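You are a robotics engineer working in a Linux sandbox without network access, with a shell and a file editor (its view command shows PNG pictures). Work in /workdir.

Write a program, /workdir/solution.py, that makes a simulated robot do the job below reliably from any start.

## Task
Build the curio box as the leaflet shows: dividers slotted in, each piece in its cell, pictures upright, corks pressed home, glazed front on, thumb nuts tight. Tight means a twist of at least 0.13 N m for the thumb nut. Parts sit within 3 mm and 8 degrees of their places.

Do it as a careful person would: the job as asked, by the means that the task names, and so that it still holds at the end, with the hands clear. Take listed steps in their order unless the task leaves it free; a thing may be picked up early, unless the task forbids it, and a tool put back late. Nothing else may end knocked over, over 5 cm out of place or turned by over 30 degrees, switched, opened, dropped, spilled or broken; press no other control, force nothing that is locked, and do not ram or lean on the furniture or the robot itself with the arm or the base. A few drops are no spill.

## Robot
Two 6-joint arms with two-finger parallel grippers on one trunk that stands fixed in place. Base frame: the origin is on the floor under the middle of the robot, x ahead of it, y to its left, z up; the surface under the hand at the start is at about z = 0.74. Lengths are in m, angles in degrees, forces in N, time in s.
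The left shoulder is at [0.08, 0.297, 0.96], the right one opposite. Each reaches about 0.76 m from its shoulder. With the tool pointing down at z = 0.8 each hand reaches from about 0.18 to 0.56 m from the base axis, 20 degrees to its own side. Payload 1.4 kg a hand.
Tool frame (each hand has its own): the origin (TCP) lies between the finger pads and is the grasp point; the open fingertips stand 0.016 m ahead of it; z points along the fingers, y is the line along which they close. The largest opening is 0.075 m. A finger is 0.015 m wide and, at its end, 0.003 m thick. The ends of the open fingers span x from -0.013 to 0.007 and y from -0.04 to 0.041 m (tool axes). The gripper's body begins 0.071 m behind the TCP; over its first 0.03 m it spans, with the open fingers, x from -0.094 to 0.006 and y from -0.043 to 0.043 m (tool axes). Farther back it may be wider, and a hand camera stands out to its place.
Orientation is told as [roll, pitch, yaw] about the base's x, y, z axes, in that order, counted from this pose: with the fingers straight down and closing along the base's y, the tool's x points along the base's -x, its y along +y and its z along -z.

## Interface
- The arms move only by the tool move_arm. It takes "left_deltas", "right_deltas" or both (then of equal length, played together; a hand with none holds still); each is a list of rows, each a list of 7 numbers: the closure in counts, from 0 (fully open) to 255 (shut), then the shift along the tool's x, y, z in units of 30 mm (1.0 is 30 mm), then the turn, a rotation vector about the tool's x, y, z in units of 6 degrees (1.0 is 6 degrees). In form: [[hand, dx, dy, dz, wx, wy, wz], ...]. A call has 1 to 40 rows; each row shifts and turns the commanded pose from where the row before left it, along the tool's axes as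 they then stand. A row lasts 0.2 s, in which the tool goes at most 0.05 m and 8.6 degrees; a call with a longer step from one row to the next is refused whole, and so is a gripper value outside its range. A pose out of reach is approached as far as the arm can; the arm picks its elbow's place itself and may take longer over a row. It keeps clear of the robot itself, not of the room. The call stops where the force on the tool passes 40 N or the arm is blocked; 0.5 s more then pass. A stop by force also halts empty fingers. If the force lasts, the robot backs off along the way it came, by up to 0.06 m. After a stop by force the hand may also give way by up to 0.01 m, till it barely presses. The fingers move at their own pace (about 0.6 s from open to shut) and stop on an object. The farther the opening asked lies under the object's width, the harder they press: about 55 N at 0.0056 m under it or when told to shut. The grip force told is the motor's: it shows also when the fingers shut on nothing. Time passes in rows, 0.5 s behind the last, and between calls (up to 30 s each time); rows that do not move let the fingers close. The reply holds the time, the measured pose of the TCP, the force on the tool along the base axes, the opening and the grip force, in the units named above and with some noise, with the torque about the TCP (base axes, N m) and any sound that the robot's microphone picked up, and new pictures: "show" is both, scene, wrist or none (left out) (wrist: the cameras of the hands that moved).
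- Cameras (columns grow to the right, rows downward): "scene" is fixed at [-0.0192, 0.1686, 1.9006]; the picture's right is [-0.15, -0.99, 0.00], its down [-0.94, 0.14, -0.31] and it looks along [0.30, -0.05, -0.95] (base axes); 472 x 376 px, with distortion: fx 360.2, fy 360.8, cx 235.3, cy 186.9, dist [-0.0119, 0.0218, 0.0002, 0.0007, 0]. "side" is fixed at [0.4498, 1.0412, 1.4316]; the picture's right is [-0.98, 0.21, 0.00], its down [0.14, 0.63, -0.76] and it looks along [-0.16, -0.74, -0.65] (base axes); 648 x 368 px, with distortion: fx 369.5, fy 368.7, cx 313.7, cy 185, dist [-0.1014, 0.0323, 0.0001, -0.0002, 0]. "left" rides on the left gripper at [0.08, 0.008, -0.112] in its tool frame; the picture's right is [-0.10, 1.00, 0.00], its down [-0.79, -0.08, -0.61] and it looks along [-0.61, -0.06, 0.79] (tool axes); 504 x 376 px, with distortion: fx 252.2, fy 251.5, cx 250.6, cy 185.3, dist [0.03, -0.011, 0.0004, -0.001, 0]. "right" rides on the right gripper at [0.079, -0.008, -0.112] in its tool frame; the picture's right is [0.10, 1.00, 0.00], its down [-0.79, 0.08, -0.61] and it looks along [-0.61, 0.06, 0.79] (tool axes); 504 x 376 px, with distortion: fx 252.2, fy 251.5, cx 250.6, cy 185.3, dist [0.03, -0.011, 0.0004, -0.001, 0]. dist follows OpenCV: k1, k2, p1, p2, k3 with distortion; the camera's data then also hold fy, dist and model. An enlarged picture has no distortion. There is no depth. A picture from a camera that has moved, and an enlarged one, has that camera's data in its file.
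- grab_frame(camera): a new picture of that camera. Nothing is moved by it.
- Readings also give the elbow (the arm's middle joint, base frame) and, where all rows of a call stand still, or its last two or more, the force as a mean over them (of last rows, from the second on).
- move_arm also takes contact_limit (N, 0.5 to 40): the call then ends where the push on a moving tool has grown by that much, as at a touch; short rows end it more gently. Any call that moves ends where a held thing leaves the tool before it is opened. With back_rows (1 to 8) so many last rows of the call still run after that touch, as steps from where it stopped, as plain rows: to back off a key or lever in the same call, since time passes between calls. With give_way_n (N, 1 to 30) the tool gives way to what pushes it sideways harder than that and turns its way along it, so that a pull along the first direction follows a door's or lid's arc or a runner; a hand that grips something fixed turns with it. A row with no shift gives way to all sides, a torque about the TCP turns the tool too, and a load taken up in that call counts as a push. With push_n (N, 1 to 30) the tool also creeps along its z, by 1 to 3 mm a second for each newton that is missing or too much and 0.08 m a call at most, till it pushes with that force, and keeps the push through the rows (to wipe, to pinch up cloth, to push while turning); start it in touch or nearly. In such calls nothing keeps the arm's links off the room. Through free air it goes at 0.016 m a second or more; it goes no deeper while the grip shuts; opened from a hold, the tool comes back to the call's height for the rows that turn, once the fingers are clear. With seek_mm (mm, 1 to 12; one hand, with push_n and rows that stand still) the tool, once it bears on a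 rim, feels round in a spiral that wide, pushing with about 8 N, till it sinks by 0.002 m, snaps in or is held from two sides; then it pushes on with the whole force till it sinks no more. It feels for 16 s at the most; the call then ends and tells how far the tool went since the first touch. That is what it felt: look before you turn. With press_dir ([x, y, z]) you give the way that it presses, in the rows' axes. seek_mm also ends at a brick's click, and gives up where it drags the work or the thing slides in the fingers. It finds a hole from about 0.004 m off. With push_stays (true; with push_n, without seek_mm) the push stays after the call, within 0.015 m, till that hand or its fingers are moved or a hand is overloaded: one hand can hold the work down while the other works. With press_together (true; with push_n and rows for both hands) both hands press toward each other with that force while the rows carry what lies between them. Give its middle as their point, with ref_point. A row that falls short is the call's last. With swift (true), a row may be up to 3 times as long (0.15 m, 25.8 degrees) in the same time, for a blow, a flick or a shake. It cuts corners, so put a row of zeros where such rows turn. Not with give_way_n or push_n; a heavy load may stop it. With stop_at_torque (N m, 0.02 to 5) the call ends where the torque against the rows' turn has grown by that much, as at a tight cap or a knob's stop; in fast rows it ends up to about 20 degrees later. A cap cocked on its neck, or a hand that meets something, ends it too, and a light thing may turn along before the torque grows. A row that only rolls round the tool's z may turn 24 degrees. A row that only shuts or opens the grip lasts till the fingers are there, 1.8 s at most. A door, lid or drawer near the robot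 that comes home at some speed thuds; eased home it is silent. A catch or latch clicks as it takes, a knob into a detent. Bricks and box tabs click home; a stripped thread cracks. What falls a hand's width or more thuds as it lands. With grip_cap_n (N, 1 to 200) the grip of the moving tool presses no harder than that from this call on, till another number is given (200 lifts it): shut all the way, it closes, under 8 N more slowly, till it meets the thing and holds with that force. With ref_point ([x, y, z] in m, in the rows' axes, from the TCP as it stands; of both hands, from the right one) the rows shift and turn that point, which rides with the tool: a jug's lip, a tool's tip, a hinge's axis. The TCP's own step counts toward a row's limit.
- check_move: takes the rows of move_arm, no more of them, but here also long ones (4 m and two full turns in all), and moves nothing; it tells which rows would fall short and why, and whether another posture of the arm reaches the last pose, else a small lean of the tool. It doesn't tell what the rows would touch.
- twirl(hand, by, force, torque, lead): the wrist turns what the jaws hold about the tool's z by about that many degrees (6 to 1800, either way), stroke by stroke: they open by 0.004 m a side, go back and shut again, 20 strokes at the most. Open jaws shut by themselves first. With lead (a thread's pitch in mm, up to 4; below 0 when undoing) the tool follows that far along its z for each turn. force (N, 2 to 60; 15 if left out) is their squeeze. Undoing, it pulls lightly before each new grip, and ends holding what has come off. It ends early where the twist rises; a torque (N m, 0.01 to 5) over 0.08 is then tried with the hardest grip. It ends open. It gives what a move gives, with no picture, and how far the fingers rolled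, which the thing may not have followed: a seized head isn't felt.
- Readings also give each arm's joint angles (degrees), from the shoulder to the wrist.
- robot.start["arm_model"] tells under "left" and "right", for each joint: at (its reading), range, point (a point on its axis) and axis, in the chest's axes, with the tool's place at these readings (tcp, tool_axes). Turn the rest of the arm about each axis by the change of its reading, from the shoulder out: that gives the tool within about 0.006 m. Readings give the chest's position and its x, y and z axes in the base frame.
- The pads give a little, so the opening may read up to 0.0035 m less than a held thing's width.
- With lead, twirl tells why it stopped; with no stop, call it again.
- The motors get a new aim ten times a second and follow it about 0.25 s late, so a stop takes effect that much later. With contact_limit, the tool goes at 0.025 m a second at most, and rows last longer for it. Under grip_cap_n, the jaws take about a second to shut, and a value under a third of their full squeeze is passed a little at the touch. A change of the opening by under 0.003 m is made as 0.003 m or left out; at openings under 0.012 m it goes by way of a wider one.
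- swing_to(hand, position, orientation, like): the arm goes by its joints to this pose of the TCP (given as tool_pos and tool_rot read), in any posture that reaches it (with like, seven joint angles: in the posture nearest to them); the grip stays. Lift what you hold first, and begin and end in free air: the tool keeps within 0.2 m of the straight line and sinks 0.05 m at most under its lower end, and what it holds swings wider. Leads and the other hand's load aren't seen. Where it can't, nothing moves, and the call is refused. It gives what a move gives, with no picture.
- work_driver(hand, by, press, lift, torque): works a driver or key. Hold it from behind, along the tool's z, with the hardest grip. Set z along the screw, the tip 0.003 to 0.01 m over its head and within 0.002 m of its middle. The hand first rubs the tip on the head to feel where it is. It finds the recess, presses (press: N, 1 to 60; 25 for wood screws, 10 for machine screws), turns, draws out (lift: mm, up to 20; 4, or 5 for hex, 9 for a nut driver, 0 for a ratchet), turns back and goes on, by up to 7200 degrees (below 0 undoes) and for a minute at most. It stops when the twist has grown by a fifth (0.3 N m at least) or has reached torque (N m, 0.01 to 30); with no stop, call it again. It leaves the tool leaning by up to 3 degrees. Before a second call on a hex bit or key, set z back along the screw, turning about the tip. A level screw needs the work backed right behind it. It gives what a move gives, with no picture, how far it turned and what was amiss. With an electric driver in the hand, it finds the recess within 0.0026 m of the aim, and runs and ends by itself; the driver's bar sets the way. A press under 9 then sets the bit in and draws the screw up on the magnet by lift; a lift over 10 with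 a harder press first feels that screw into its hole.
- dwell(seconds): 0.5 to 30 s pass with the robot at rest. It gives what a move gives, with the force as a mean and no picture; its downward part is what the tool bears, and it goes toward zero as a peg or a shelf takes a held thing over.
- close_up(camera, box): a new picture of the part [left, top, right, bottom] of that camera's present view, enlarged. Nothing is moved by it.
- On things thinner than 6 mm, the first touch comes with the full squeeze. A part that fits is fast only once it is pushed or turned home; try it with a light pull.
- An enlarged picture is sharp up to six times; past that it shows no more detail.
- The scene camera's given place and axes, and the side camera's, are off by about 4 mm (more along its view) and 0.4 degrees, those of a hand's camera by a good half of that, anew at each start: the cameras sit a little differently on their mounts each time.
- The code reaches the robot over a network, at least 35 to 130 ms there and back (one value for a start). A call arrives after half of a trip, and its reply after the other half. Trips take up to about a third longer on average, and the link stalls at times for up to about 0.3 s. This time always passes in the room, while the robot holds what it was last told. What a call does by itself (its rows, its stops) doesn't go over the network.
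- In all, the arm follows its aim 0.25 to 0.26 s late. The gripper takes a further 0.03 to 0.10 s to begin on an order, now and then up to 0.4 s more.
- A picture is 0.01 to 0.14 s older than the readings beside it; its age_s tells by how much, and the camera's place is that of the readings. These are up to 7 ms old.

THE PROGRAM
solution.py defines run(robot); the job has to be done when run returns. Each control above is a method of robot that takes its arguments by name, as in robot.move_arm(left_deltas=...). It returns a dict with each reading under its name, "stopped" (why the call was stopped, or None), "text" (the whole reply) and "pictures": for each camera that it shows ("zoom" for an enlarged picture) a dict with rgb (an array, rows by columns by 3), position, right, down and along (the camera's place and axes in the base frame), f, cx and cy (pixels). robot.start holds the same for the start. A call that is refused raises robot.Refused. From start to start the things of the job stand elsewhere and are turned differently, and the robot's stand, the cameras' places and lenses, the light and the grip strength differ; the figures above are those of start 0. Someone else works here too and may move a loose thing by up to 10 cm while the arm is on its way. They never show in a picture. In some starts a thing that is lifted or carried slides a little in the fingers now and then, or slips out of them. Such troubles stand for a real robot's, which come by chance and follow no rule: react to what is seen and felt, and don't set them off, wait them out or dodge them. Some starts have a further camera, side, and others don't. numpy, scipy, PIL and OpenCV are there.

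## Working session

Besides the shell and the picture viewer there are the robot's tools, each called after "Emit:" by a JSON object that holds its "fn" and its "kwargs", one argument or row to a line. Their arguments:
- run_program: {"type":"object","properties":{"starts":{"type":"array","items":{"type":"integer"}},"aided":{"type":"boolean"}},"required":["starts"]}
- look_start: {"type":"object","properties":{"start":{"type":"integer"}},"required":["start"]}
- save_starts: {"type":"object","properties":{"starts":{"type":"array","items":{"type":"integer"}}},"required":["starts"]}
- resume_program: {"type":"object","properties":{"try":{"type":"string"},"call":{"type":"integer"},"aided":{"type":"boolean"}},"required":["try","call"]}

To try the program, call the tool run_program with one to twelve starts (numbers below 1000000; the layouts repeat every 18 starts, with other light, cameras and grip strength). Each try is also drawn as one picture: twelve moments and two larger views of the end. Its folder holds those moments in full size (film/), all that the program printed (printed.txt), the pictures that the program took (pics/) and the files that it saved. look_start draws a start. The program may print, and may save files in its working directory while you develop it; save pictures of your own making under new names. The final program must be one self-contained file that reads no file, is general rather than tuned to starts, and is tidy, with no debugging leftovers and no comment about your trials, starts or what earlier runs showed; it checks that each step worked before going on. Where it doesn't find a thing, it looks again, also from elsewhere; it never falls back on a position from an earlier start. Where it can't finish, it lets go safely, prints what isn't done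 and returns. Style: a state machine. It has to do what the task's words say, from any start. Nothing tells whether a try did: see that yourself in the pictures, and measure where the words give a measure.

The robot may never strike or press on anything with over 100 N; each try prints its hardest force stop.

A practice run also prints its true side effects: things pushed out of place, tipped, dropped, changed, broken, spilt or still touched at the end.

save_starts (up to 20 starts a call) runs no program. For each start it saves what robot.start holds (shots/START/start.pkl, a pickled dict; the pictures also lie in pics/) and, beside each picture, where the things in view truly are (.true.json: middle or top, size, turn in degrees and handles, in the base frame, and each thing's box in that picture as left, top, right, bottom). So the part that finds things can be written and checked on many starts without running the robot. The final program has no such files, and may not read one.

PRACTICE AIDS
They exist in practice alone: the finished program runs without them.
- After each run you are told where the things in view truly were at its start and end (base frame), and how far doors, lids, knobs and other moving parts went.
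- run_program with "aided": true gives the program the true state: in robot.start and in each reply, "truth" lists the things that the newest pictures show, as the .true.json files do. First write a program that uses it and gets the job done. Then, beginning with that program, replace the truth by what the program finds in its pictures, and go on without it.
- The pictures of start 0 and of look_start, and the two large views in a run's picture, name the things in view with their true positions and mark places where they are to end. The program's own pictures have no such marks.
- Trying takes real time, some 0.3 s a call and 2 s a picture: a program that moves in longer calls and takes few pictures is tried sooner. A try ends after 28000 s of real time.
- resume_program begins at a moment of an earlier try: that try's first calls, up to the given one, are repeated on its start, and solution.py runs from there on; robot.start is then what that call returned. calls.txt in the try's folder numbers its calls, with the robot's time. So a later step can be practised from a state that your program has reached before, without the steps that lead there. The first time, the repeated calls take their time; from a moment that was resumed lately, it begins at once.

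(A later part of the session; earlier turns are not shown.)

View /workdir/v/a.png

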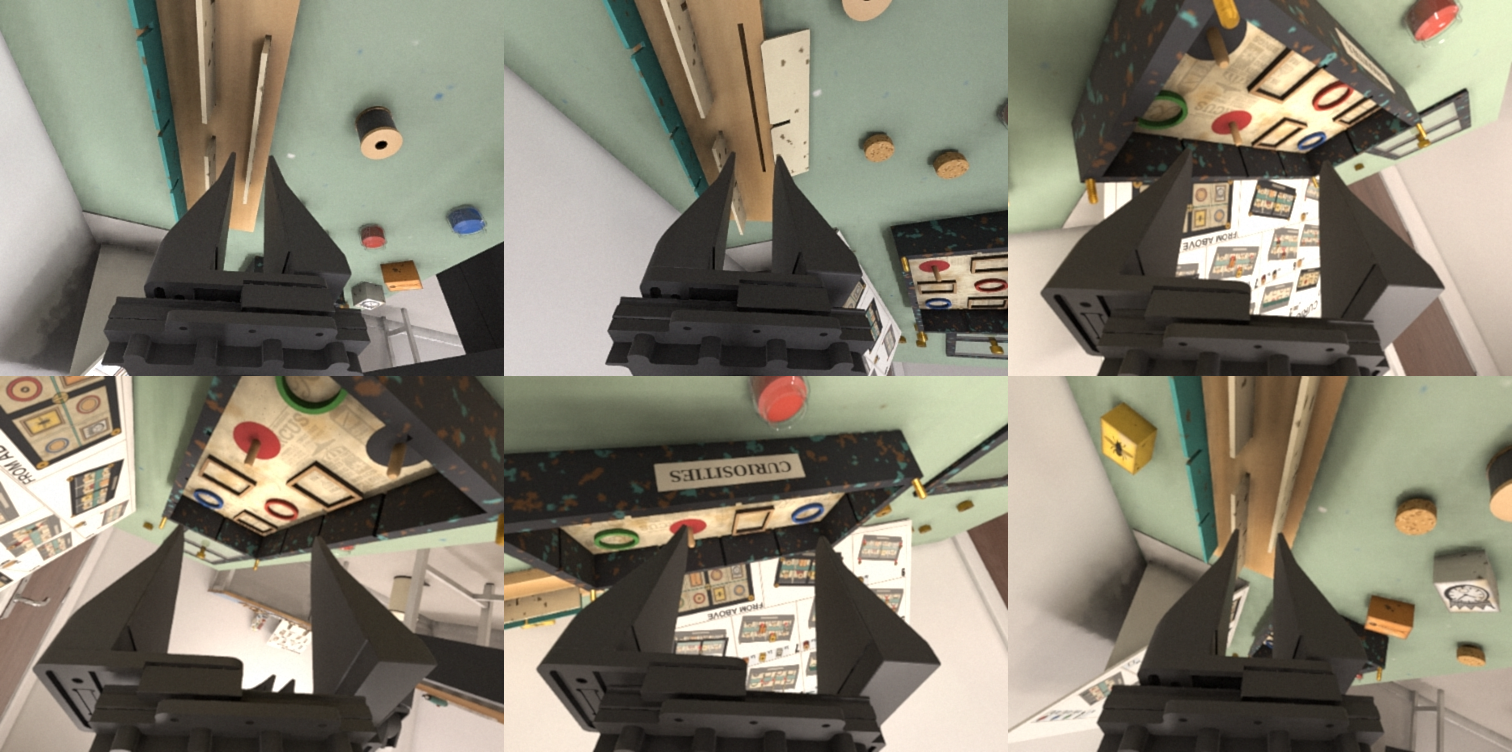

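Emit:
{"fn": "run_program", "kwargs": {
  "starts": [2056,2061],
  "aided": true
}}

```text
start 2056: the program ran to its end; ended at 130 s after 84 calls; force stops 0; side effects: curio long is still touched; picture: runs/065_start2056/film.png
truly, at the start (base frame, m): black curio case middle [0.522, 0.135, 0.769], turned -89.0 degrees; long divider middle [0.713, -0.172, 0.762], turned -83.0 degrees; short divider middle [0.669, -0.097, 0.762], turned -83.0 degrees; short divider middle [0.689, -0.256, 0.762], turned -83.0 degrees; short divider middle [0.645, -0.181, 0.762], turned -83.0 degrees; red pigment jar middle [0.411, 0.155, 0.751], turned 84.0 degrees; blue pigment jar middle [0.357, -0.145, 0.751], turned 59.0 degrees; green pigment jar middle [0.551, -0.33, 0.751], turned -77.0 degrees; red cotton reel middle [0.403, -0.264, 0.755], turned -17.0 degrees; black cotton reel middle [0.538, -0.231, 0.755], turned -163.0 degrees; fish picture block middle [0.496, -0.063, 0.753], turned -65.0 degrees; bee picture block middle [0.786, -0.138, 0.753], turned 161.0 degrees; watch picture block middle [0.494, -0.153, 0.753], turned 55.0 degrees; glazed front middle [0.478, 0.522, 0.753], turned -91.0 degrees; cork stopper middle [0.559, -0.185, 0.748], turned -151.0 degrees; cork stopper middle [0.4, -0.059, 0.748], turned 110.0 degrees
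truly, at the end (base frame, m): black curio case middle [0.522, 0.135, 0.769], turned -89.0 degrees; long divider middle [0.675, -0.211, 0.81], turned -126.0 degrees; short divider middle [0.699, -0.125, 0.762], turned -126.0 degrees; short divider middle [0.605, -0.255, 0.762], turned -126.0 degrees; short divider middle [0.625, -0.17, 0.762], turned -126.0 degrees; red pigment jar middle [0.411, 0.155, 0.751], turned 84.0 degrees; blue pigment jar middle [0.357, -0.145, 0.751], turned 59.0 degrees; green pigment jar middle [0.551, -0.33, 0.751], turned -77.0 degrees; red cotton reel middle [0.403, -0.264, 0.755], turned -17.0 degrees; black cotton reel middle [0.538, -0.231, 0.755], turned -163.0 degrees; fish picture block middle [0.496, -0.063, 0.753], turned -65.0 degrees; bee picture block middle [0.786, -0.138, 0.753], turned 161.0 degrees; watch picture block middle [0.494, -0.153, 0.753], turned 55.0 degrees; glazed front middle [0.478, 0.522, 0.753], turned -91.0 degrees; cork stopper middle [0.559, -0.185, 0.748], turned -151.0 degrees; cork stopper middle [0.4, -0.059, 0.748], turned 110.0 degrees

start 2061: the program ran to its end; ended at 131 s after 82 calls; force stops 0; side effects: curio long is still touched; picture: runs/065_start2061/film.png
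truly, at the start (base frame, m): black curio case middle [0.481, 0.041, 0.769], turned -93.0 degrees; long divider middle [0.67, -0.317, 0.762], turned -82.0 degrees; short divider middle [0.626, -0.243, 0.762], turned -82.0 degrees; short divider middle [0.647, -0.401, 0.762], turned -82.0 degrees; short divider middle [0.603, -0.326, 0.762], turned -82.0 degrees; red pigment jar middle [0.435, -0.22, 0.751], turned 112.0 degrees; blue pigment jar middle [0.375, -0.282, 0.751], turned -143.0 degrees; green pigment jar middle [0.38, -0.457, 0.751], turned 46.0 degrees; red cotton reel middle [0.319, -0.386, 0.755], turned 46.0 degrees; black cotton reel middle [0.516, -0.352, 0.755], turned -49.0 degrees; fish picture block middle [0.356, -0.158, 0.753], turned -43.0 degrees; bee picture block middle [0.382, -0.372, 0.753], turned -117.0 degrees; watch picture block middle [0.353, -0.075, 0.753], turned 0.0 degrees; glazed front middle [0.44, 0.357, 0.753], turned -94.0 degrees; cork stopper middle [0.484, -0.188, 0.748], turned 72.0 degrees; cork stopper middle [0.354, 0.002, 0.748], turned -158.0 degrees
truly, at the end (base frame, m): black curio case middle [0.481, 0.041, 0.769], turned -93.0 degrees; long divider middle [0.665, -0.339, 0.82], turned -125.0 degrees; short divider middle [0.682, -0.255, 0.762], turned -124.0 degrees; short divider middle [0.592, -0.386, 0.762], turned -125.0 degrees; short divider middle [0.61, -0.301, 0.762], turned -125.0 degrees; red pigment jar middle [0.435, -0.22, 0.751], turned 112.0 degrees; blue pigment jar middle [0.375, -0.282, 0.751], turned -143.0 degrees; green pigment jar middle [0.38, -0.457, 0.751], turned 46.0 degrees; red cotton reel middle [0.319, -0.386, 0.755], turned 46.0 degrees; black cotton reel middle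 [0.516, -0.352, 0.755], turned -49.0 degrees; fish picture block middle [0.356, -0.158, 0.753], turned -43.0 degrees; bee picture block middle [0.382, -0.372, 0.753], turned -117.0 degrees; watch picture block middle [0.353, -0.075, 0.753], turned 0.0 degrees; glazed front middle [0.44, 0.357, 0.753], turned -94.0 degrees; cork stopper middle [0.484, -0.188, 0.748], turned 72.0 degrees; cork stopper middle [0.354, 0.002, 0.748], turned -158.0 degrees
```

```bash
cd /workdir; for s in 2056 2061; do grep -v -e kept -e "head pan" runs/065_start$s/log.txt | sed -n '/== choose/,$p' | cut -c1-220 | head -30; done; grep -h -A8 "^== shift" runs/0{59,60,61}_*/log.txt | grep -E "shifted" | cut -c1-200
```

```text
== choose long divider call 51 t 93 cpu 8 mem 255
  route [712.8 -167.0] None
  shift (12.21 [11.3 -29.7 0.0 | 0.0 0.0 -44.0] -21.00)
== approach short divider call 52 t 93 cpu 12 mem 255
  rack (0.77) 306 [4.2 1.2 0.0 | 0.0 -0.0 0.2] home [4.2 1.2 0.0 | 0.0 -0.0 0.2]
  hover 0.98 81 [-0.0 -0.3 0.2 | 0.0 -0.0 0.0]
== shift short divider call 55 t 102 cpu 12 mem 255
  at grip [-0.2 -0.1 -0.3 | 0.2 -0.3 -0.1] [-0.2 0.5 0.7]
  shut 2.20 50.90 [-0.9 6.9 -2.8 | -2.1 -0.2 0.8] [-0.4 -0.5 2.5]
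  rack truth (([707.0 -173.0 35.0] 15) ([664.0 -98.0 29.0] 16) ([684.0 -257.0 29.0] 16) ([640.0 -182.0 23.0] 18))
  shifted [0.2 -2.3 -1.0 | 0.6 0.1 -0.1] [-4.7 -2.8 2.4] 2.40 (([674.0 -206.0 39.0] 19) ([694.0 -121.0 31.0] 20) ([601.0 -252.0 31.0] 19) ([620.0 -167.0 24.0] 21))
  rack (0.77) 324 [-0.4 4.0 0.0 | 0.0 -0.0 1.3] home [15.7 -25.6 0.0 | 0.0 -0.0 -42.9]
  rack truth (([680.0 -210.0 22.0] 0) ([699.0 -125.0 22.0] 0) ([605.0 -255.0 22.0] 0) ([625.0 -170.0 22.0] 0))
== choose short divider call 71 t 117 cpu 12 mem 255
  route [683.4 -209.9] (6.25 insert right 48.00 40.42 0.00 [520.7 136.4])
== approach long divider call 72 t 117 cpu 12 mem 255
  rack (0.53 0.60) 426 [-2.7 -4.2 -0.0 | 0.0 -0.0 -0.1] home [10.8 -26.9 -0.0 | 0.0 -0.0 -43.0]
  hover 0.96 134 [-0.1 1.4 0.1 | -0.0 -0.0 0.2]
== grip long divider call 75 t 121 cpu 13 mem 255
  at grip [0.6 -0.9 -0.2 | 0.1 -0.1 0.2] [-5.3 0.8 0.4]
  shut 2.00 51.10 [0.2 0.2 1.3 | -0.0 -0.0 0.2] [-2.7 0.3 -0.3]
  rack (0.73) 216 [-0.6 -0.3 -0.0 | -0.0 -0.0 -0.3] home [10.2 -26.7 -0.0 | -0.0 -0.0 -43.3]
== insert long divider call 84 t 130 cpu 13 mem 255
== choose long divider call 46 t 90 cpu 8 mem 237
  route [666.9 -319.2] None
  shift (6.54 [0.0 0.0 0.0 | 0.0 0.0 -44.0] -7.00)
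== approach short divider call 47 t 90 cpu 12 mem 237
  rack (0.87) 283 [2.8 1.4 0.0 | 0.0 -0.0 -0.0] home [2.8 1.4 0.0 | 0.0 -0.0 -0.0]
  hover 1.00 47 [-0.0 -0.3 0.0 | 0.0 -0.0 -0.1]
== shift short divider call 50 t 101 cpu 13 mem 237
  at grip [0.6 0.8 1.1 | -0.1 -0.1 0.0] [4.4 -0.3 -0.2]
  shut 2.10 51.90 [0.3 1.5 1.5 | -0.4 -0.2 0.1] [1.2 -0.5 1.3]
  rack truth (([670.0 -317.0 22.0] 0) ([626.0 -243.0 22.0] 0) ([647.0 -401.0 22.0] 0) ([601.0 -327.0 23.0] 6))
  shifted [-1.8 -2.2 -2.6 | 0.6 -0.2 -0.3] [-2.5 -0.2 2.2] 2.10 (([665.0 -339.0 22.0] 0) ([682.0 -255.0 22.0] 0) ([592.0 -386.0 22.0] 0) ([608.0 -299.0 26.0] 7))
  rack (0.77) 313 [0.2 -0.7 -0.0 | -0.0 -0.0 1.1] home [0.5 2.6 -0.0 | -0.0 -0.0 -42.5]
  rack truth (([665.0 -339.0 22.0] 0) ([682.0 -255.0 22.0] 0) ([592.0 -386.0 22.0] 0) ([609.0 -301.0 22.0] 0))
== choose short divider call 69 t 119 cpu 13 mem 237
  route [663.9 -343.4] (7.62 insert right 48.00 40.42 -4.00 [479.3 38.0])
== approach long divider call 70 t 119 cpu 13 mem 237
  rack (0.71) 428 [-1.5 -1.1 0.1 | -0.0 -0.0 0.1] home [-1.3 2.9 0.1 | -0.0 0.0 -42.4]
  hover 0.92 130 [0.1 0.2 0.1 | -0.0 -0.0 -0.1]
== grip long divider call 73 t 123 cpu 13 mem 237
  at grip [0.6 0.1 1.1 | 0.1 0.1 -0.1] [2.9 -1.7 1.0]
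  shut 2.10 52.20 [1.0 0.6 1.0 | 0.0 -0.0 0.1] [2.6 -0.9 -0.4]
  rack (0.65) 247 [1.1 0.4 -0.0 | 0.0 0.0 -0.4] home [-0.3 2.4 -0.0 | 0.0 0.0 -42.9]
== insert long divider call 82 t 131 cpu 13 mem 237
  shifted [1.7 -2.1 -1.0 | 0.7 0.5 0.3] [-0.8 -1.9 0.6] 2.40 (([661.0 -340.0 30.0] 11) ([676.0 -254.0 27.0] 7) ([589.0 -389.0 27.0] 12) ([603.0 -303.0 24.0] 15))
  shifted [-0.4 0.7 -3.3 | -0.4 0.1 -0.1] [5.5 1.5 2.5] 2.30 (([648.0 -338.0 22.0] 0) ([586.0 -276.0 22.0] 0) ([646.0 -424.0 22.0] 0) ([585.0 -364.0 23.0] 1))
  shifted [1.7 -2.3 -1.9 | 0.3 0.6 -0.2] [-7.3 -5.9 4.6] 2.40 (([698.0 -190.0 38.0] 19) ([705.0 -104.0 31.0] 16) ([632.0 -246.0 30.0] 19) ([638.0 -159.0 24.0] 21))
  shifted [-2.7 -1.2 -0.6 | 0.2 -0.7 0.1] [0.8 0.0 1.1] 2.20 (([716.0 -110.0 22.0] 0) ([642.0 -153.0 23.0] 1))
  shifted [-1.1 -2.1 -1.1 | 0.3 -0.2 -0.5] [-8.4 -0.4 2.6] 2.40 (([638.0 -162.0 23.0] 1))
  shifted [-1.5 -1.1 -1.3 | -0.1 -0.1 -0.2] [-3.8 -1.5 -0.2] 2.40 (([642.0 -273.0 22.0] 0) ([638.0 -188.0 22.0] 0) ([582.0 -337.0 22.0] 0) ([578.0 -249.0 24.0] 0))
  shifted [0.8 -0.5 -1.4 | -0.6 -0.8 -1.3] [7.4 -0.3 -1.1] 2.60 (([657.0 -146.0 22.0] 0) ([648.0 -60.0 22.0] 0) ([601.0 -213.0 22.0] 0) ([592.0 -126.0 25.0] 1))
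  shifted [-2.9 0.3 -1.5 | -0.0 -0.6 0.1] [7.1 1.5 -0.6] 2.60 (([645.0 -67.0 22.0] 0) ([591.0 -219.0 26.0] 1))
  shifted [-2.1 -3.9 -2.2 | 0.8 -0.4 -0.6] [-10.7 -0.6 4.3] 2.10 (([673.0 -344.0 22.0] 0) ([689.0 -260.0 22.0] 0) ([599.0 -391.0 22.0] 0) ([615.0 -305.0 24.0] 8))
  shifted [-5.1 -4.0 -5.8 | 0.9 -0.4 -0.0] [-0.2 1.2 7.9] 2.40 (([613.0 -316.0 31.0] 8))
  shifted [0.9 -2.6 -2.8 | 0.4 0.1 -0.2] [-1.8 -0.9 1.5] 2.40 (([613.0 -316.0 23.0] 7))
  shifted [-0.9 -2.2 -1.4 | 0.4 -0.3 -0.7] [4.3 -0.6 1.8] 2.40 (([660.0 -234.0 22.0] 0) ([656.0 -148.0 22.0] 0) ([601.0 -298.0 22.0] 0) ([595.0 -210.0 23.0] 8))
  shifted [-0.3 -0.9 -2.6 | 0.3 -0.1 -0.3] [5.0 0.0 -0.3] 2.30 (([577.0 -294.0 22.0] 0) ([542.0 -214.0 22.0] 0) ([542.0 -373.0 22.0] 0) ([508.0 -294.0 25.0] 1))
  shifted [-1.4 1.9 -1.3 | -0.0 -0.2 2.5] [2.8 0.7 1.2] 2.20 (([622.0 -307.0 22.0] 0) ([561.0 -244.0 22.0] 0) ([619.0 -393.0 22.0] 0) ([556.0 -332.0 23.0] 8))
  shifted [-4.7 -4.1 -5.2 | 0.9 -0.6 -0.8] [-0.6 -2.7 6.2] 2.40 (([658.0 -200.0 22.0] 0) ([645.0 -115.0 22.0] 0) ([605.0 -270.0 22.0] 0) ([593.0 -183.0 22.0] 0))
  shifted [0.0 0.9 -3.0 | -0.6 -0.2 -1.9] [3.2 -2.0 1.6] 2.40 (([658.0 -201.0 22.0] 0) ([647.0 -115.0 22.0] 0) ([604.0 -269.0 22.0] 0) ([593.0 -182.0 23.0] 0))
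  shifted [2.0 -2.0 -0.9 | 0.5 0.6 0.4] [1.0 -2.1 1.1] 2.40 (([658.0 -338.0 29.0] 9) ([673.0 -252.0 26.0] 10) ([587.0 -387.0 26.0] 12) ([600.0 -301.0 24.0] 14))
  shifted [0.2 -0.6 -1.6 | 1.0 -0.2 1.9] [2.0 1.9 0.9] 2.10 (([648.0 -335.0 22.0] 0) ([587.0 -272.0 22.0] 0) ([644.0 -421.0 22.0] 0) ([584.0 -360.0 22.0] 0))
  shifted [1.8 -2.5 -1.9 | 0.6 0.6 -0.0] [2.0 -1.0 3.4] 2.40 (([697.0 -190.0 38.0] 19) ([704.0 -103.0 31.0] 19) ([630.0 -245.0 31.0] 19) ([637.0 -158.0 24.0] 21))
  shifted [-2.6 -2.3 -0.8 | 0.8 -0.4 -0.4] [-0.4 -0.5 1.3] 2.20 (([717.0 -108.0 22.0] 0) ([643.0 -152.0 23.0] 1))
  shifted [-1.8 -2.5 -2.4 | 0.4 -0.5 -0.3] [-7.3 0.1 1.5] 2.20 (([643.0 -162.0 25.0] 0))
  shifted [1.1 -0.9 -1.7 | -0.4 0.2 -1.9] [-7.2 -1.5 -1.4] 2.60 (([643.0 -271.0 22.0] 0) ([636.0 -185.0 22.0] 0) ([585.0 -336.0 22.0] 0) ([578.0 -249.0 23.0] 0))
  shifted [-3.9 -1.8 -1.5 | 0.4 -0.2 -0.1] [-1.6 -0.9 0.5] 2.20 (([651.0 -148.0 22.0] 0) ([639.0 -62.0 22.0] 0) ([597.0 -216.0 22.0] 0) ([585.0 -130.0 23.0] 1))
  shifted [-2.7 -4.9 -2.9 | 1.0 -0.5 0.2] [-2.3 0.0 3.9] 2.20 (([665.0 -340.0 22.0] 0) ([677.0 -256.0 22.0] 0) ([594.0 -391.0 22.0] 0) ([605.0 -304.0 27.0] 8))
  shifted [-1.6 -0.9 -2.7 | 0.2 -0.4 -0.1] [-7.1 2.7 2.3] 2.50 (([604.0 -314.0 24.0] 0))
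  shifted [-2.0 -1.7 -2.0 | -0.1 -0.2 -2.4] [7.8 0.6 0.0] 2.30 (([659.0 -232.0 22.0] 0) ([653.0 -147.0 22.0] 0) ([600.0 -297.0 22.0] 0) ([593.0 -209.0 24.0] 7))
  shifted [1.4 1.9 -2.0 | -0.5 0.4 -0.2] [-1.2 1.8 3.4] 2.30 (([621.0 -317.0 22.0] 0) ([558.0 -257.0 22.0] 0) ([621.0 -404.0 22.0] 0) ([557.0 -345.0 23.0] 8))
  shifted [-3.5 -2.3 -1.2 | 0.5 -0.6 -0.5] [-1.3 -0.5 2.7] 2.30 (([655.0 -205.0 22.0] 0) ([647.0 -120.0 22.0] 0) ([598.0 -271.0 22.0] 0) ([590.0 -184.0 23.0] 1))
```

```bash
cd /workdir && cat dev/config.json && grep -n "def shift" -A95 src/pb_job.py
```

```text
{"max": 120, "until": 128}
314:    def shift(self):
315-        """Slides the rack over the mat, holding it by one of its dividers."""
316-        bench, part, route, arm = self.bench, self.part, self.route, self.route.arm
317-        seat, end = inv(bench.rack) @ part.pose, route.end @ route.touch
318-        end = shifted(end, (route.end - end @ inv(route.grip))[:3, 3] * [1, 1, 0] - 2 * MM * UP)
319-        self.take_hold()
320-        note("  rack truth", true_rack(self.robot))  #D
321-        arm.line(end, step=8 * MM, turn=2 * DEG)
322-        arm.settle(end, 2 * MM, 4 * MM, 3)
323-        note("  shifted", inv(end) @ arm.pose, arm.force, arm.width / MM, true_rack(self.robot))  #D
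324-        bench.move_rack(levelled(arm.pose @ inv(route.grip) @ inv(seat)))
325-        self.let_go(part.pose, 24 * MM)
326-        if not bench.find_rack(arm.picture(), [arm.hand()]):
327-            raise Trouble("the rack isn't where it was put")
328-        note("  rack truth", true_rack(self.robot))  #D
329-        return self.retry(self.choose)
330-
331-    def grip(self):
332-        """Takes the part, lifts it and measures how it sits in the fingers."""
333-        bench, part, route, arm = self.bench, self.part, self.route, self.route.arm
334-        racked = part in bench.stock()
335-        self.take_hold()
336-        self.held = part.pinched(inv(arm.pose) @ part.pose, route.grip[:3, 1])
337-        part.pose, arm.load = None, apply(self.held, part.outline)
338-        if part.small:
339-            self.measure_held([0.002, 0.0005, 0.002, 0.01, 0.004, 0.01], (-4, -2, 2, 4))
340-        arm.line(raised(self.origin, HOVER + 0.012), step=10 * MM)
341-        if part.small:
342-            self.measure_held([0.001, 0.0005, 0.001, 0.01, 0.004, 0.01], ())
343-        if not self.holds():
344-            raise Trouble("it hasn't come along")
345-        if racked:
346-            bench.find_rack(arm.picture(), [arm.hand(), (arm.pose @ self.held, part.bulk)])
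347-        return self.carry()
348-
349-    def carry(self):
350-        return self.put_down if self.route.deed == "stage" and self.part.small else self.insert
351-
352-    def measure_held(self, sigma, depths):
353-        arm = self.route.arm
354-        fit = self.bench.close_fit(arm, arm.picture(), arm.pose, self.part, arm.pose @ self.held, sigma, depths=depths)
355-        note("  held", fit.score, fit.count, inv(arm.pose) @ fit.pose @ inv(self.held), "ideal", inv(arm.pose) @ fit.pose @ self.route.grip)  #D
356-        if fit.score > 0.45:
357-            self.held = inv(arm.pose) @ fit.pose
358-
359-    def put_down(self):
360-        """Sets the part on the mat, from where it is taken again with another grip or by the other hand."""
361-        arm = self.route.arm
362-        target = self.route.end @ inv(self.held)
363-        self.go(arm, raised(target, HOVER))
364-        arm.settle(raised(target, 0.012), 2 * MM, 3 * MM)
365-        arm.settle(raised(target, -0.003), 2 * MM, MM, 4)
366-        note("  down", inv(target) @ arm.pose, arm.force)  #D
367-        self.let_go(levelled(arm.pose @ self.held))
368-        return self.retry(self.choose)
369-
370-    def insert(self):
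371-        """Brings the part over its place and feeds it in."""
372-        bench, part, route, arm = self.bench, self.part, self.route, self.route.arm
373-        helper = None if part.small else self.other(arm)
374-        hover = raised(route.end, max(0.065, part.entry - part.goal[2, 3] + 0.04)) @ inv(self.held)
375-        higher = [raised(hover, rise) for rise in (0.09, 0.05) if part.kind == "divider"]
376-        self.go(arm, next((pose for pose in higher if arm.slack(arm.angles(pose)) > 3 * DEG), hover))
377-        if higher:
378-            arm.line(hover, step=15 * MM, pause=2)
379-        tool, before = bench.sight(arm, [(arm.pose @ self.held, part.bulk)])[1], bench.case
380-        note("  over", inv(tool) @ arm.pose, bench.score)  #D
381-        if gap_xy(tool, arm.pose) > 5 * MM:
382-            bench.follow_case(arm, tool)
383-            self.follow_case(before)
384-        insertion = Insertion(bench, arm, helper, part, self.held, self.route.end)
385-        if helper:
386-            stand = insertion.helper_pose(bench.terrain())
387-            if stand is None:
388-                insertion.helper = None
389-            else:
390-                helper.jaws(0.075)
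391-                self.go(helper, stand)
392-        insertion.straighten(route.grip)
393-        seated = insertion.slot_in() if part.kind == "divider" else insertion.drop_in()
394-        self.held = insertion.held
395-        if not seated:
396-            if part.small:
397-                self.route = route._replace(deed="stage", end=self.origin @ inv(route.touch))
398-            raise Trouble("it doesn't go in")
399-        if part.kind == "nut":
400-            return self.start_nut
401-        self.let_go(insertion.goal)
402-        return self.check if route.deed == "insert" else self.retry(self.choose)
403-
404-    def check(self):
405-        """Looks whether the part has stayed in its place."""
406-        part, goal = self.part, self.bench.case @ self.part.goal
407-        self.inspect(goal, self.route.arm if gap_xy(self.route.arm.pose, goal) < 0.12 else None)
408-        part.pose, part.placed, part.done = goal, True, part.kind not in ("cork", "nut")
409-        return self.choose
```

```bash
cd /workdir && grep -n "def plan_shift" -A90 src/p6_parts.py
```

```text
224:def plan_shift(arms, bench, handle, wanted):
225-    """The least move of the rack after which the dividers, or at least a `wanted` one, can be lifted straight out;
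226-    None if there is none. The last divider has to leave the rack near its home."""
227-    arm, stock, terrain = nearest_arm(arms, bench.rack), bench.stock(), bench.terrain(rack=False)
228-    outline = RACK[0].edges(None)[0] * [1, 1, 0] + 2 * MM * UP
229-    spare = at(*toward(bearing(arm.side, bench.rack[:3, 3])) * 4 * MM)
230-    holds, beside = {}, {part: Terrain([(bench.rack, RACK)] + [(other.pose, other.bulk) for other in stock if other is not part])
231-                         for part in stock}
232-    for part in stock:
233-        routers = [Router([arm], part, bench.case @ twin.goal, terrain) for twin in bench.parts if twin.name == part.name and not twin.done]
234-        ways = [way for way, *ends in zip(routers[0].ways, *(router.ends for router in routers)) if min(end[0] for end in ends) < np.inf]
235-        tools = (part.pose @ at(yaw=turn) @ way[2] for way in ways for turn in part.turns)
236-        holds[part] = [inv(bench.rack) @ tool for tool in tools if beside[part].clearance(apply(tool, hand_points(18)), 2)]
237-
238-    @functools.lru_cache(maxsize=None)
239-    def frees(move, part):
240-        return all(any(strain(arm, spare @ racks[move] @ at(yaw=turn * DEG) @ hold, 18 * MM, terrain) < np.inf for hold in holds[part])
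241-                   for turn in (-2.5, 2.5))
242-
243-    def distance(rack):
244-        return (sum(share * (gap_xy(rack, pose) + 0.09 * gap_yaw(rack, pose)) for share, pose in ((1, bench.rack), (0.5, bench.home)))
245-                + 0.08 * astray(rack, bench.home, 0.91))
246-
247-    racks = sorted((shifted(bench.home, [x * MM, y * MM, 0]) @ at(yaw=turn * DEG)
248-                    for x in range(-91, 8, 7) for y in range(-60, 61, 15) for turn in range(-48, 49, 4)), key=distance)
249-    racks = [rack for rack in racks if len(stock) > 1 or not astray(rack, bench.home, 0.91)]
250-    for (need, parts), (move, rack) in itertools.product(((all, stock), (any, wanted)), enumerate(racks)):
251-        path = [blend(bench.rack, rack, share) for share in np.linspace(1, 0, 7)]
252-        if all(terrain.clearance(apply(pose, outline), 4) for pose in path[:-2]) and need(frees(move, part) for part in parts):
253-            seats, options = [pose @ inv(bench.rack) @ handle.pose for pose in path[::3]], []
254-            for (cost, touch, grip), turn in itertools.product(handle.grips(range(-28, 29, 7)), handle.turns):
255-                touch, grip = at(yaw=turn) @ touch, at(yaw=turn) @ grip
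256-                for seat in seats:
257-                    cost += strain(arm, seat @ touch, handle.opening(touch), terrain) / 3 if cost < np.inf else 0
258-                if cost < np.inf and beside[handle].clearance(apply(handle.pose @ touch, hand_points(int(handle.opening(touch) / MM))), 2):
259-                    options.append(Route(cost, "shift", arm, touch, grip, seats[0]))
260-            if options:
261-                return cheapest(options)
262-    return None
```

```bash
cd /workdir && sed -n 1,222p src/p6_parts.py
```

```text
# ---------------------------------------------------------------------------------------------
# The parts, and ways to grip and move them

HOVER, RELEASE = 45 * MM, 7 * MM
ROUND = np.arange(24) * 15 * DEG
LEANS = np.array([20, 10, 30, 0, 40, -10, 48, -20]) * DEG
FINGERTIP = np.array([5, 0, 16]) * MM
PALM_EDGES, PLATE_CORNER = PALM.edges()[0], np.array([0.168, np.inf, TABLE_Z + 0.123])
NUT_OPENING, NUT_CAUGHT, NUT_SEATED, CORK_HOME = 32 * MM, 53.1, 48.4, 23.5


class Part:
    """One piece of the kit. `goal` is its pose in the case, `entry` the height at which it meets its seat,
    `tips` how far over its foot the fingertips stay, and `turns` the turns that leave it the same."""

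    def __init__(self, name, solids, goal, entry, tips, widths, turns, bulk=None):
        self.name, self.kind, self.solids, self.bulk = name, name.split()[-1], solids, bulk or solids
        self.goal, self.entry, self.tips = at(*np.array(goal[:3]) * MM, *goal[3:]), entry * MM, tips * MM
        self.widths, self.turns = np.array(widths) * MM, turns
        self.small = self.kind not in ("divider", "front")
        self.points = np.vstack([solid.corners() for solid in self.bulk])
        self.outline = self.points[::4] if self.small else np.vstack([solid.edges(np.ones(3))[0] for solid in solids])[::4]
        self.middle = (self.points.min(0) + self.points.max(0)) / 2
        self.top = self.points[self.points[:, 2] > self.points[:, 2].max() - MM] + 3 * MM * UP
        self.pose, self.placed, self.done, self.tries, self.failed = None, False, False, 0, []

    def dislike(self, arm, grip):
        """What speaks against holding it like this, after the routes that have failed."""
        return sum(0.7 + 1.5 * (abs(route.grip[2, 2] - grip[2, 2]) < 0.01) for route in self.failed if route.arm is arm)

    def width(self, grip):
        return grip[:2, 1] ** 2 @ self.widths / norm(grip[:2, 1]) ** 2

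    def opening(self, grip):
        """How wide the jaws come down on it."""
        return self.width(grip) + 14 * MM * (1 + abs(grip[2, 1]))

    def around(self, pose, factor):
        return apply(pose, (self.points - self.middle) * factor + self.middle)

    def pinched(self, held, across):
        """Its pose in the tool's frame, squared up and centred by the jaws, which close along `across` in its frame."""
        if self.kind != "front":
            held = frame(rot(np.cross(held[:3, :3] @ across, [0, 1, 0]))) @ held
        return shifted(held, [0, -apply(held, self.middle)[1], 0])

    def grips(self, banks=(0, -4, 4)):
        """Ways to hold it: how little each is liked, the tool's pose in the part's frame as it closes, and the
        pose that it has afterwards. These differ where a banked hand takes a divider that then tips into line.
        A tall piece that stands far off may also be taken higher up, and a block by its near end."""
        yaws = np.arange(4) * np.pi / 2 if self.kind == "block" else [0.0]
        shifts = np.array([0, -0.25, 0.25, -0.5, 0.5, -0.72, 0.72]) * self.points[:, 0].max()
        holds = list(itertools.product(LEANS, [0], *((shifts, banks) if self.kind == "divider" else ([0], [0]))))
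        if self.kind in ("jar", "reel", "block"):
            holds += [(lean * DEG, 5 * MM, -6 * MM * (self.kind == "block"), 0) for lean in (40, 46, 52)]
        for yaw, (lean, rise, shift, bank) in itertools.product(yaws, holds):
            cost = ((lean - 15 * DEG) / (25 * DEG)) ** 2 + (shift / 0.04) ** 2 + 0.3 * (len(yaws) > 1 and np.cos(yaw) > 0.5)
            grip, pivot = at(yaw=yaw) @ grip_at(lean, self.tips + rise, shift), at(z=self.tips + 5 * MM)
            yield cost + abs(bank) / 2 + 3 * (rise > 0), pivot @ frame(rot_x(bank * DEG)) @ inv(pivot) @ grip, grip

    def miss(self, pose, goal):
        """How far its farthest corner is from where it would be at the goal."""
        return min(norm(apply(pose, self.points) - apply(goal @ at(yaw=turn), self.points)).max() for turn in self.turns)


def grip_at(lean, tips, shift):
    """The tool over a point on the x axis, with the lowest corner of its fingertips at the height `tips`."""
    axes = pointing(0, lean)
    height = tips + 5 * MM * np.cos(lean) + 6 * MM * abs(np.sin(lean))
    return frame(axes, np.array([shift, 0, height]) - axes[:, 2] * 11 * MM)


def kit():
    """The parts in the leaflet's order."""
    both = np.array([0, np.pi])
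    parts = [Part("long divider", LONG_DIVIDER, (0, 0, FLOOR), RIM, 22, (3, 3), both)]
    parts += [Part("short divider", SHORT_DIVIDER, (x, 0, FLOOR, np.pi / 2), RIM, 22, (3, 3), both) for x in (-64, 0, 64)]
    parts += [Part(f"{name} jar", jar_model(colour), (*CELLS[f"{name} jar"], FLOOR), SEAT_TOP, 9, (28, 28), ROUND, GLASS)
              for name, colour in PIGMENT.items()]
    parts += [Part("cork", CORK, (*CELLS[f"{name} jar"], CORK_HOME + 1.7), FLOOR + 23, 8, (23, 23), ROUND)
              for name in PIGMENT]
    parts += [Part(f"{name} reel", reel_model(colour), (*CELLS[f"{name} reel"], FLOOR), PEG_TOP, 10, (25, 25), ROUND)
              for name, colour in THREAD.items()]
    parts += [Part(f"{name} block", [slab(30, 40, 0, 26, colour, dim(colour, 0.65), step=2 * MM)],
                   (*CELLS[f"{name} block"], FLOOR), SEAT_TOP, 10, (30, 40), [0.0]) for name, colour in PAINT.items()]
    parts += [Part("glazed front", FRONT, (0, 0, RIM), STUD_TOP, 11, (20, 20), both)]
    parts += [Part("thumb nut", NUT, (x, y, NUT_CAUGHT), STUD_TOP + 1, 4.5, (20, 20), ROUND) for x, y in STUDS]
    return parts


def strain(arm, pose, opening, terrain, rise=HOVER):
    """How awkward it is to come down to this tool pose with this opening; infinite where it can't be done."""
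    q = inverse(arm.side, pose)
    if (q < JOINT_LOW).any() or (q > JOINT_HIGH).any():
        return np.inf
    off_plate = (apply(pose, PALM_EDGES) - PLATE_CORNER).max(1).min()
    if off_plate < 8 * MM:
        return np.inf
    q = arm.angles(pose)
    room = arm.slack(q)
    room = min(room, arm.slack(arm.angles(raised(pose, rise)))) if room > 3 * DEG else room
    if room < 3 * DEG:
        return np.inf
    clearance = terrain.clearance(np.vstack([apply(pose, hand_points(int(opening / MM))), arm_points(arm, q)]))
    return 15 * DEG / room + 5 / clearance + (0.012 / off_plate) ** 2 + 0.3 * q[5] ** 2 + q[0] ** 4 if clearance else np.inf


def easiest(arm, poses, opening, terrain):
    return min(((strain(arm, pose, opening, terrain), pose) for pose in poses), key=lambda option: option[0])


def stroke(arm, nut, grip, terrain):
    """The cost of screwing down a nut with this grip, the tool's pose as a stroke begins, and the stroke's angle."""
    ahead = bearing(arm.side, nut[:3, 3]) + np.arctan2(grip[0, 1], grip[1, 1])
    poses = [at(*nut[:3, 3], ahead + a * DEG) @ grip for a in range(100, -101, -10)]
    good = "".join("x" if strain(arm, pose, NUT_OPENING, terrain, 0.03) < 5.5 else " " for pose in poses)
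    longest = max(good.split(" "), key=len)
    if len(longest) < 5:
        return np.inf, poses[0], 0.0
    return 60 / (len(longest) - 1) - 3, poses[good.index(longest)], (len(longest) - 1) * 10 * DEG


class Route(NamedTuple):
    """One handling of a part: the tool's pose in the part's frame as it takes hold and afterwards, and the part's
    pose at the end. The `deed` is to "insert" it, to "stage" it on its way there, to "drag" it nearer, or to "shift"
    the rack by it."""
    cost: float
    deed: str
    arm: Arm
    touch: np.ndarray
    grip: np.ndarray
    end: np.ndarray = None


def cheapest(routes):
    return min((route for route in routes if route.cost < np.inf), key=lambda route: route.cost, default=None)


def nearest_arm(arms, pose):
    return min(arms, key=lambda arm: norm(pose[:2, 3] - SHOULDER[arm.side][:2]))


class Router:
    """Finds the easiest way to get a part from where it is to its goal."""
    EASY, DETOUR = 9.0, 4.0

    def __init__(self, arms, part, goal, terrain):
        self.part, self.terrain = part, terrain
        self.ways = [(arm, cost + part.dislike(arm, grip), touch, grip) for arm in arms for cost, touch, grip in part.grips()]
        ends = {}
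        for arm, _, _, grip in self.ways:
            if (arm, grip.tobytes()) not in ends:
                ends[arm, grip.tobytes()] = (stroke(arm, goal, grip, terrain)[:2] if part.kind == "nut"
                                             else self.reach(arm, goal, grip, part.width(grip) + RELEASE))
        self.ends = [ends[arm, grip.tobytes()] for arm, _, _, grip in self.ways]

    def reach(self, arm, pose, grip, opening=None):
        poses = [pose @ at(yaw=turn) @ grip for turn in self.part.turns]
        return easiest(arm, poses, opening or self.part.opening(grip), self.terrain)

    def picks(self, pose):
        """For each way of holding, the route that lifts the part from this pose and leads nowhere yet."""
        routes = []
        for arm, cost, touch, grip in self.ways:
            effort, tool = self.reach(arm, pose, touch)
            if effort < np.inf and self.part.small:
                eye = (raised(tool, HOVER) @ arm.calibration.mounts[arm.side])[:3, 3]
                effort += 5 * (not self.terrain.shows(eye, apply(pose, self.part.middle)))
            turn = inv(pose) @ tool @ inv(touch)
            routes.append(Route(cost + effort, "insert", arm, turn @ touch, turn @ grip))
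        return routes

    def best(self, pose, stages):
        """The best route from this pose, by way of one of the `stages` if need be; None if there is none."""
        picks = self.picks(pose)
        best = min((pick._replace(cost=pick.cost + cost, end=tool @ inv(pick.grip)) for pick, (cost, tool) in zip(picks, self.ends)),
                   key=lambda route: route.cost)
        firsts = sorted((pick for pick in picks if pick.cost < np.inf), key=lambda pick: pick.cost)[:4 if self.part.small else None]
        lasts = sorted(((way[1] + end[0], way[0], way[3]) for way, end in zip(self.ways, self.ends)
                        if end[0] < np.inf and np.allclose(way[2], way[3])), key=lambda last: last[0])[:4]
        for stage in stages if best.cost > self.EASY and firsts and lasts else ():
            rest = self.DETOUR + 3 * gap_xy(stage, pose) + min(
                cost + self.reach(arm, stage, grip)[0] for cost, arm, grip in lasts)
            for first in firsts:
                if first.cost + rest < best.cost:
                    cost, tool = self.reach(first.arm, stage, first.grip)
                    if first.cost + cost + rest < best.cost:
                        best = first._replace(cost=first.cost + cost + rest, deed="stage", end=tool @ inv(first.grip))
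        return cheapest([best])


def plan_drag(arms, part, pose, router):
    """The best way to draw a part nearer, with the shut fingertips hooked over its top edge; None if there is none."""
    arm = nearest_arm(arms, pose)
    ahead, rim = bearing(arm.side, pose[:3, 3]), apply(frame(pose[:3, :3]), part.points)
    rim = rim[rim[:, 2] > rim[:, 2].max() - 0.5 * MM]
    sides = ConvexHull(rim[:, :2]).equations
    footprint = apply(pose, np.vstack([solid.edges(np.ones(3))[0] for solid in part.bulk]) * [1, 1, 0] + 2 * MM * UP)
    options = []
    for aside, length in itertools.product(np.outer((20, 40, 55, 65, 73, 80), (1, -1)).ravel().tolist() + [0], (0.02, 0.035, 0.05, 0.07)):
        outward, way = toward(ahead + aside * DEG), -toward(ahead + np.clip(aside, -60, 60) * DEG)
        if not all(router.terrain.clearance(footprint + way * gone, 4) for gone in np.arange(0.01, length + 0.005, 0.005)):
            continue
        end = shifted(pose, way * length)
        later = min(12 + 100 * (norm(end[:2, 3] - SHOULDER[arm.side][:2]) - 0.6), *(pick.cost for pick in router.picks(end)))
        side = max(sides, key=lambda side: side[:2] @ outward[:2] / -side[2])
        edge = pose[:3, 3] + outward * -side[2] / (side[:2] @ outward[:2]) + UP * rim[0, 2]
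        for lean, roll, overhang in itertools.product((45, 52, 58, 63, 65, 68), (-60, 60, -90, 90), (6, 4)):
            axes = pointing(ahead, lean * DEG) @ rot_z(roll * DEG)
            corner = 1 if abs(roll) < 80 else np.clip(-3 * side[:2] @ axes[:2, 0], -1, 1)
            tool = frame(axes, edge - axes @ [6.5 * corner, -2.5 * np.sign(roll), 16 - overhang] * MM)
            effort = max(strain(arm, shifted(tool, way * gone), 0, router.terrain, 0.03) for gone in (0, length / 2, length))
            cost = later + effort + 2 * (6 - overhang) + (aside / 40) ** 2 + 20 * length + part.dislike(arm, tool)
            options.append(Route(cost, "drag", arm, inv(pose) @ tool, inv(pose) @ tool, end))
    return cheapest(options)


def astray(pose, home, share=1.0):
    return gap_xy(pose, home) > 0.043 * share or gap_yaw(pose, home) > 26.5 * DEG * share
```

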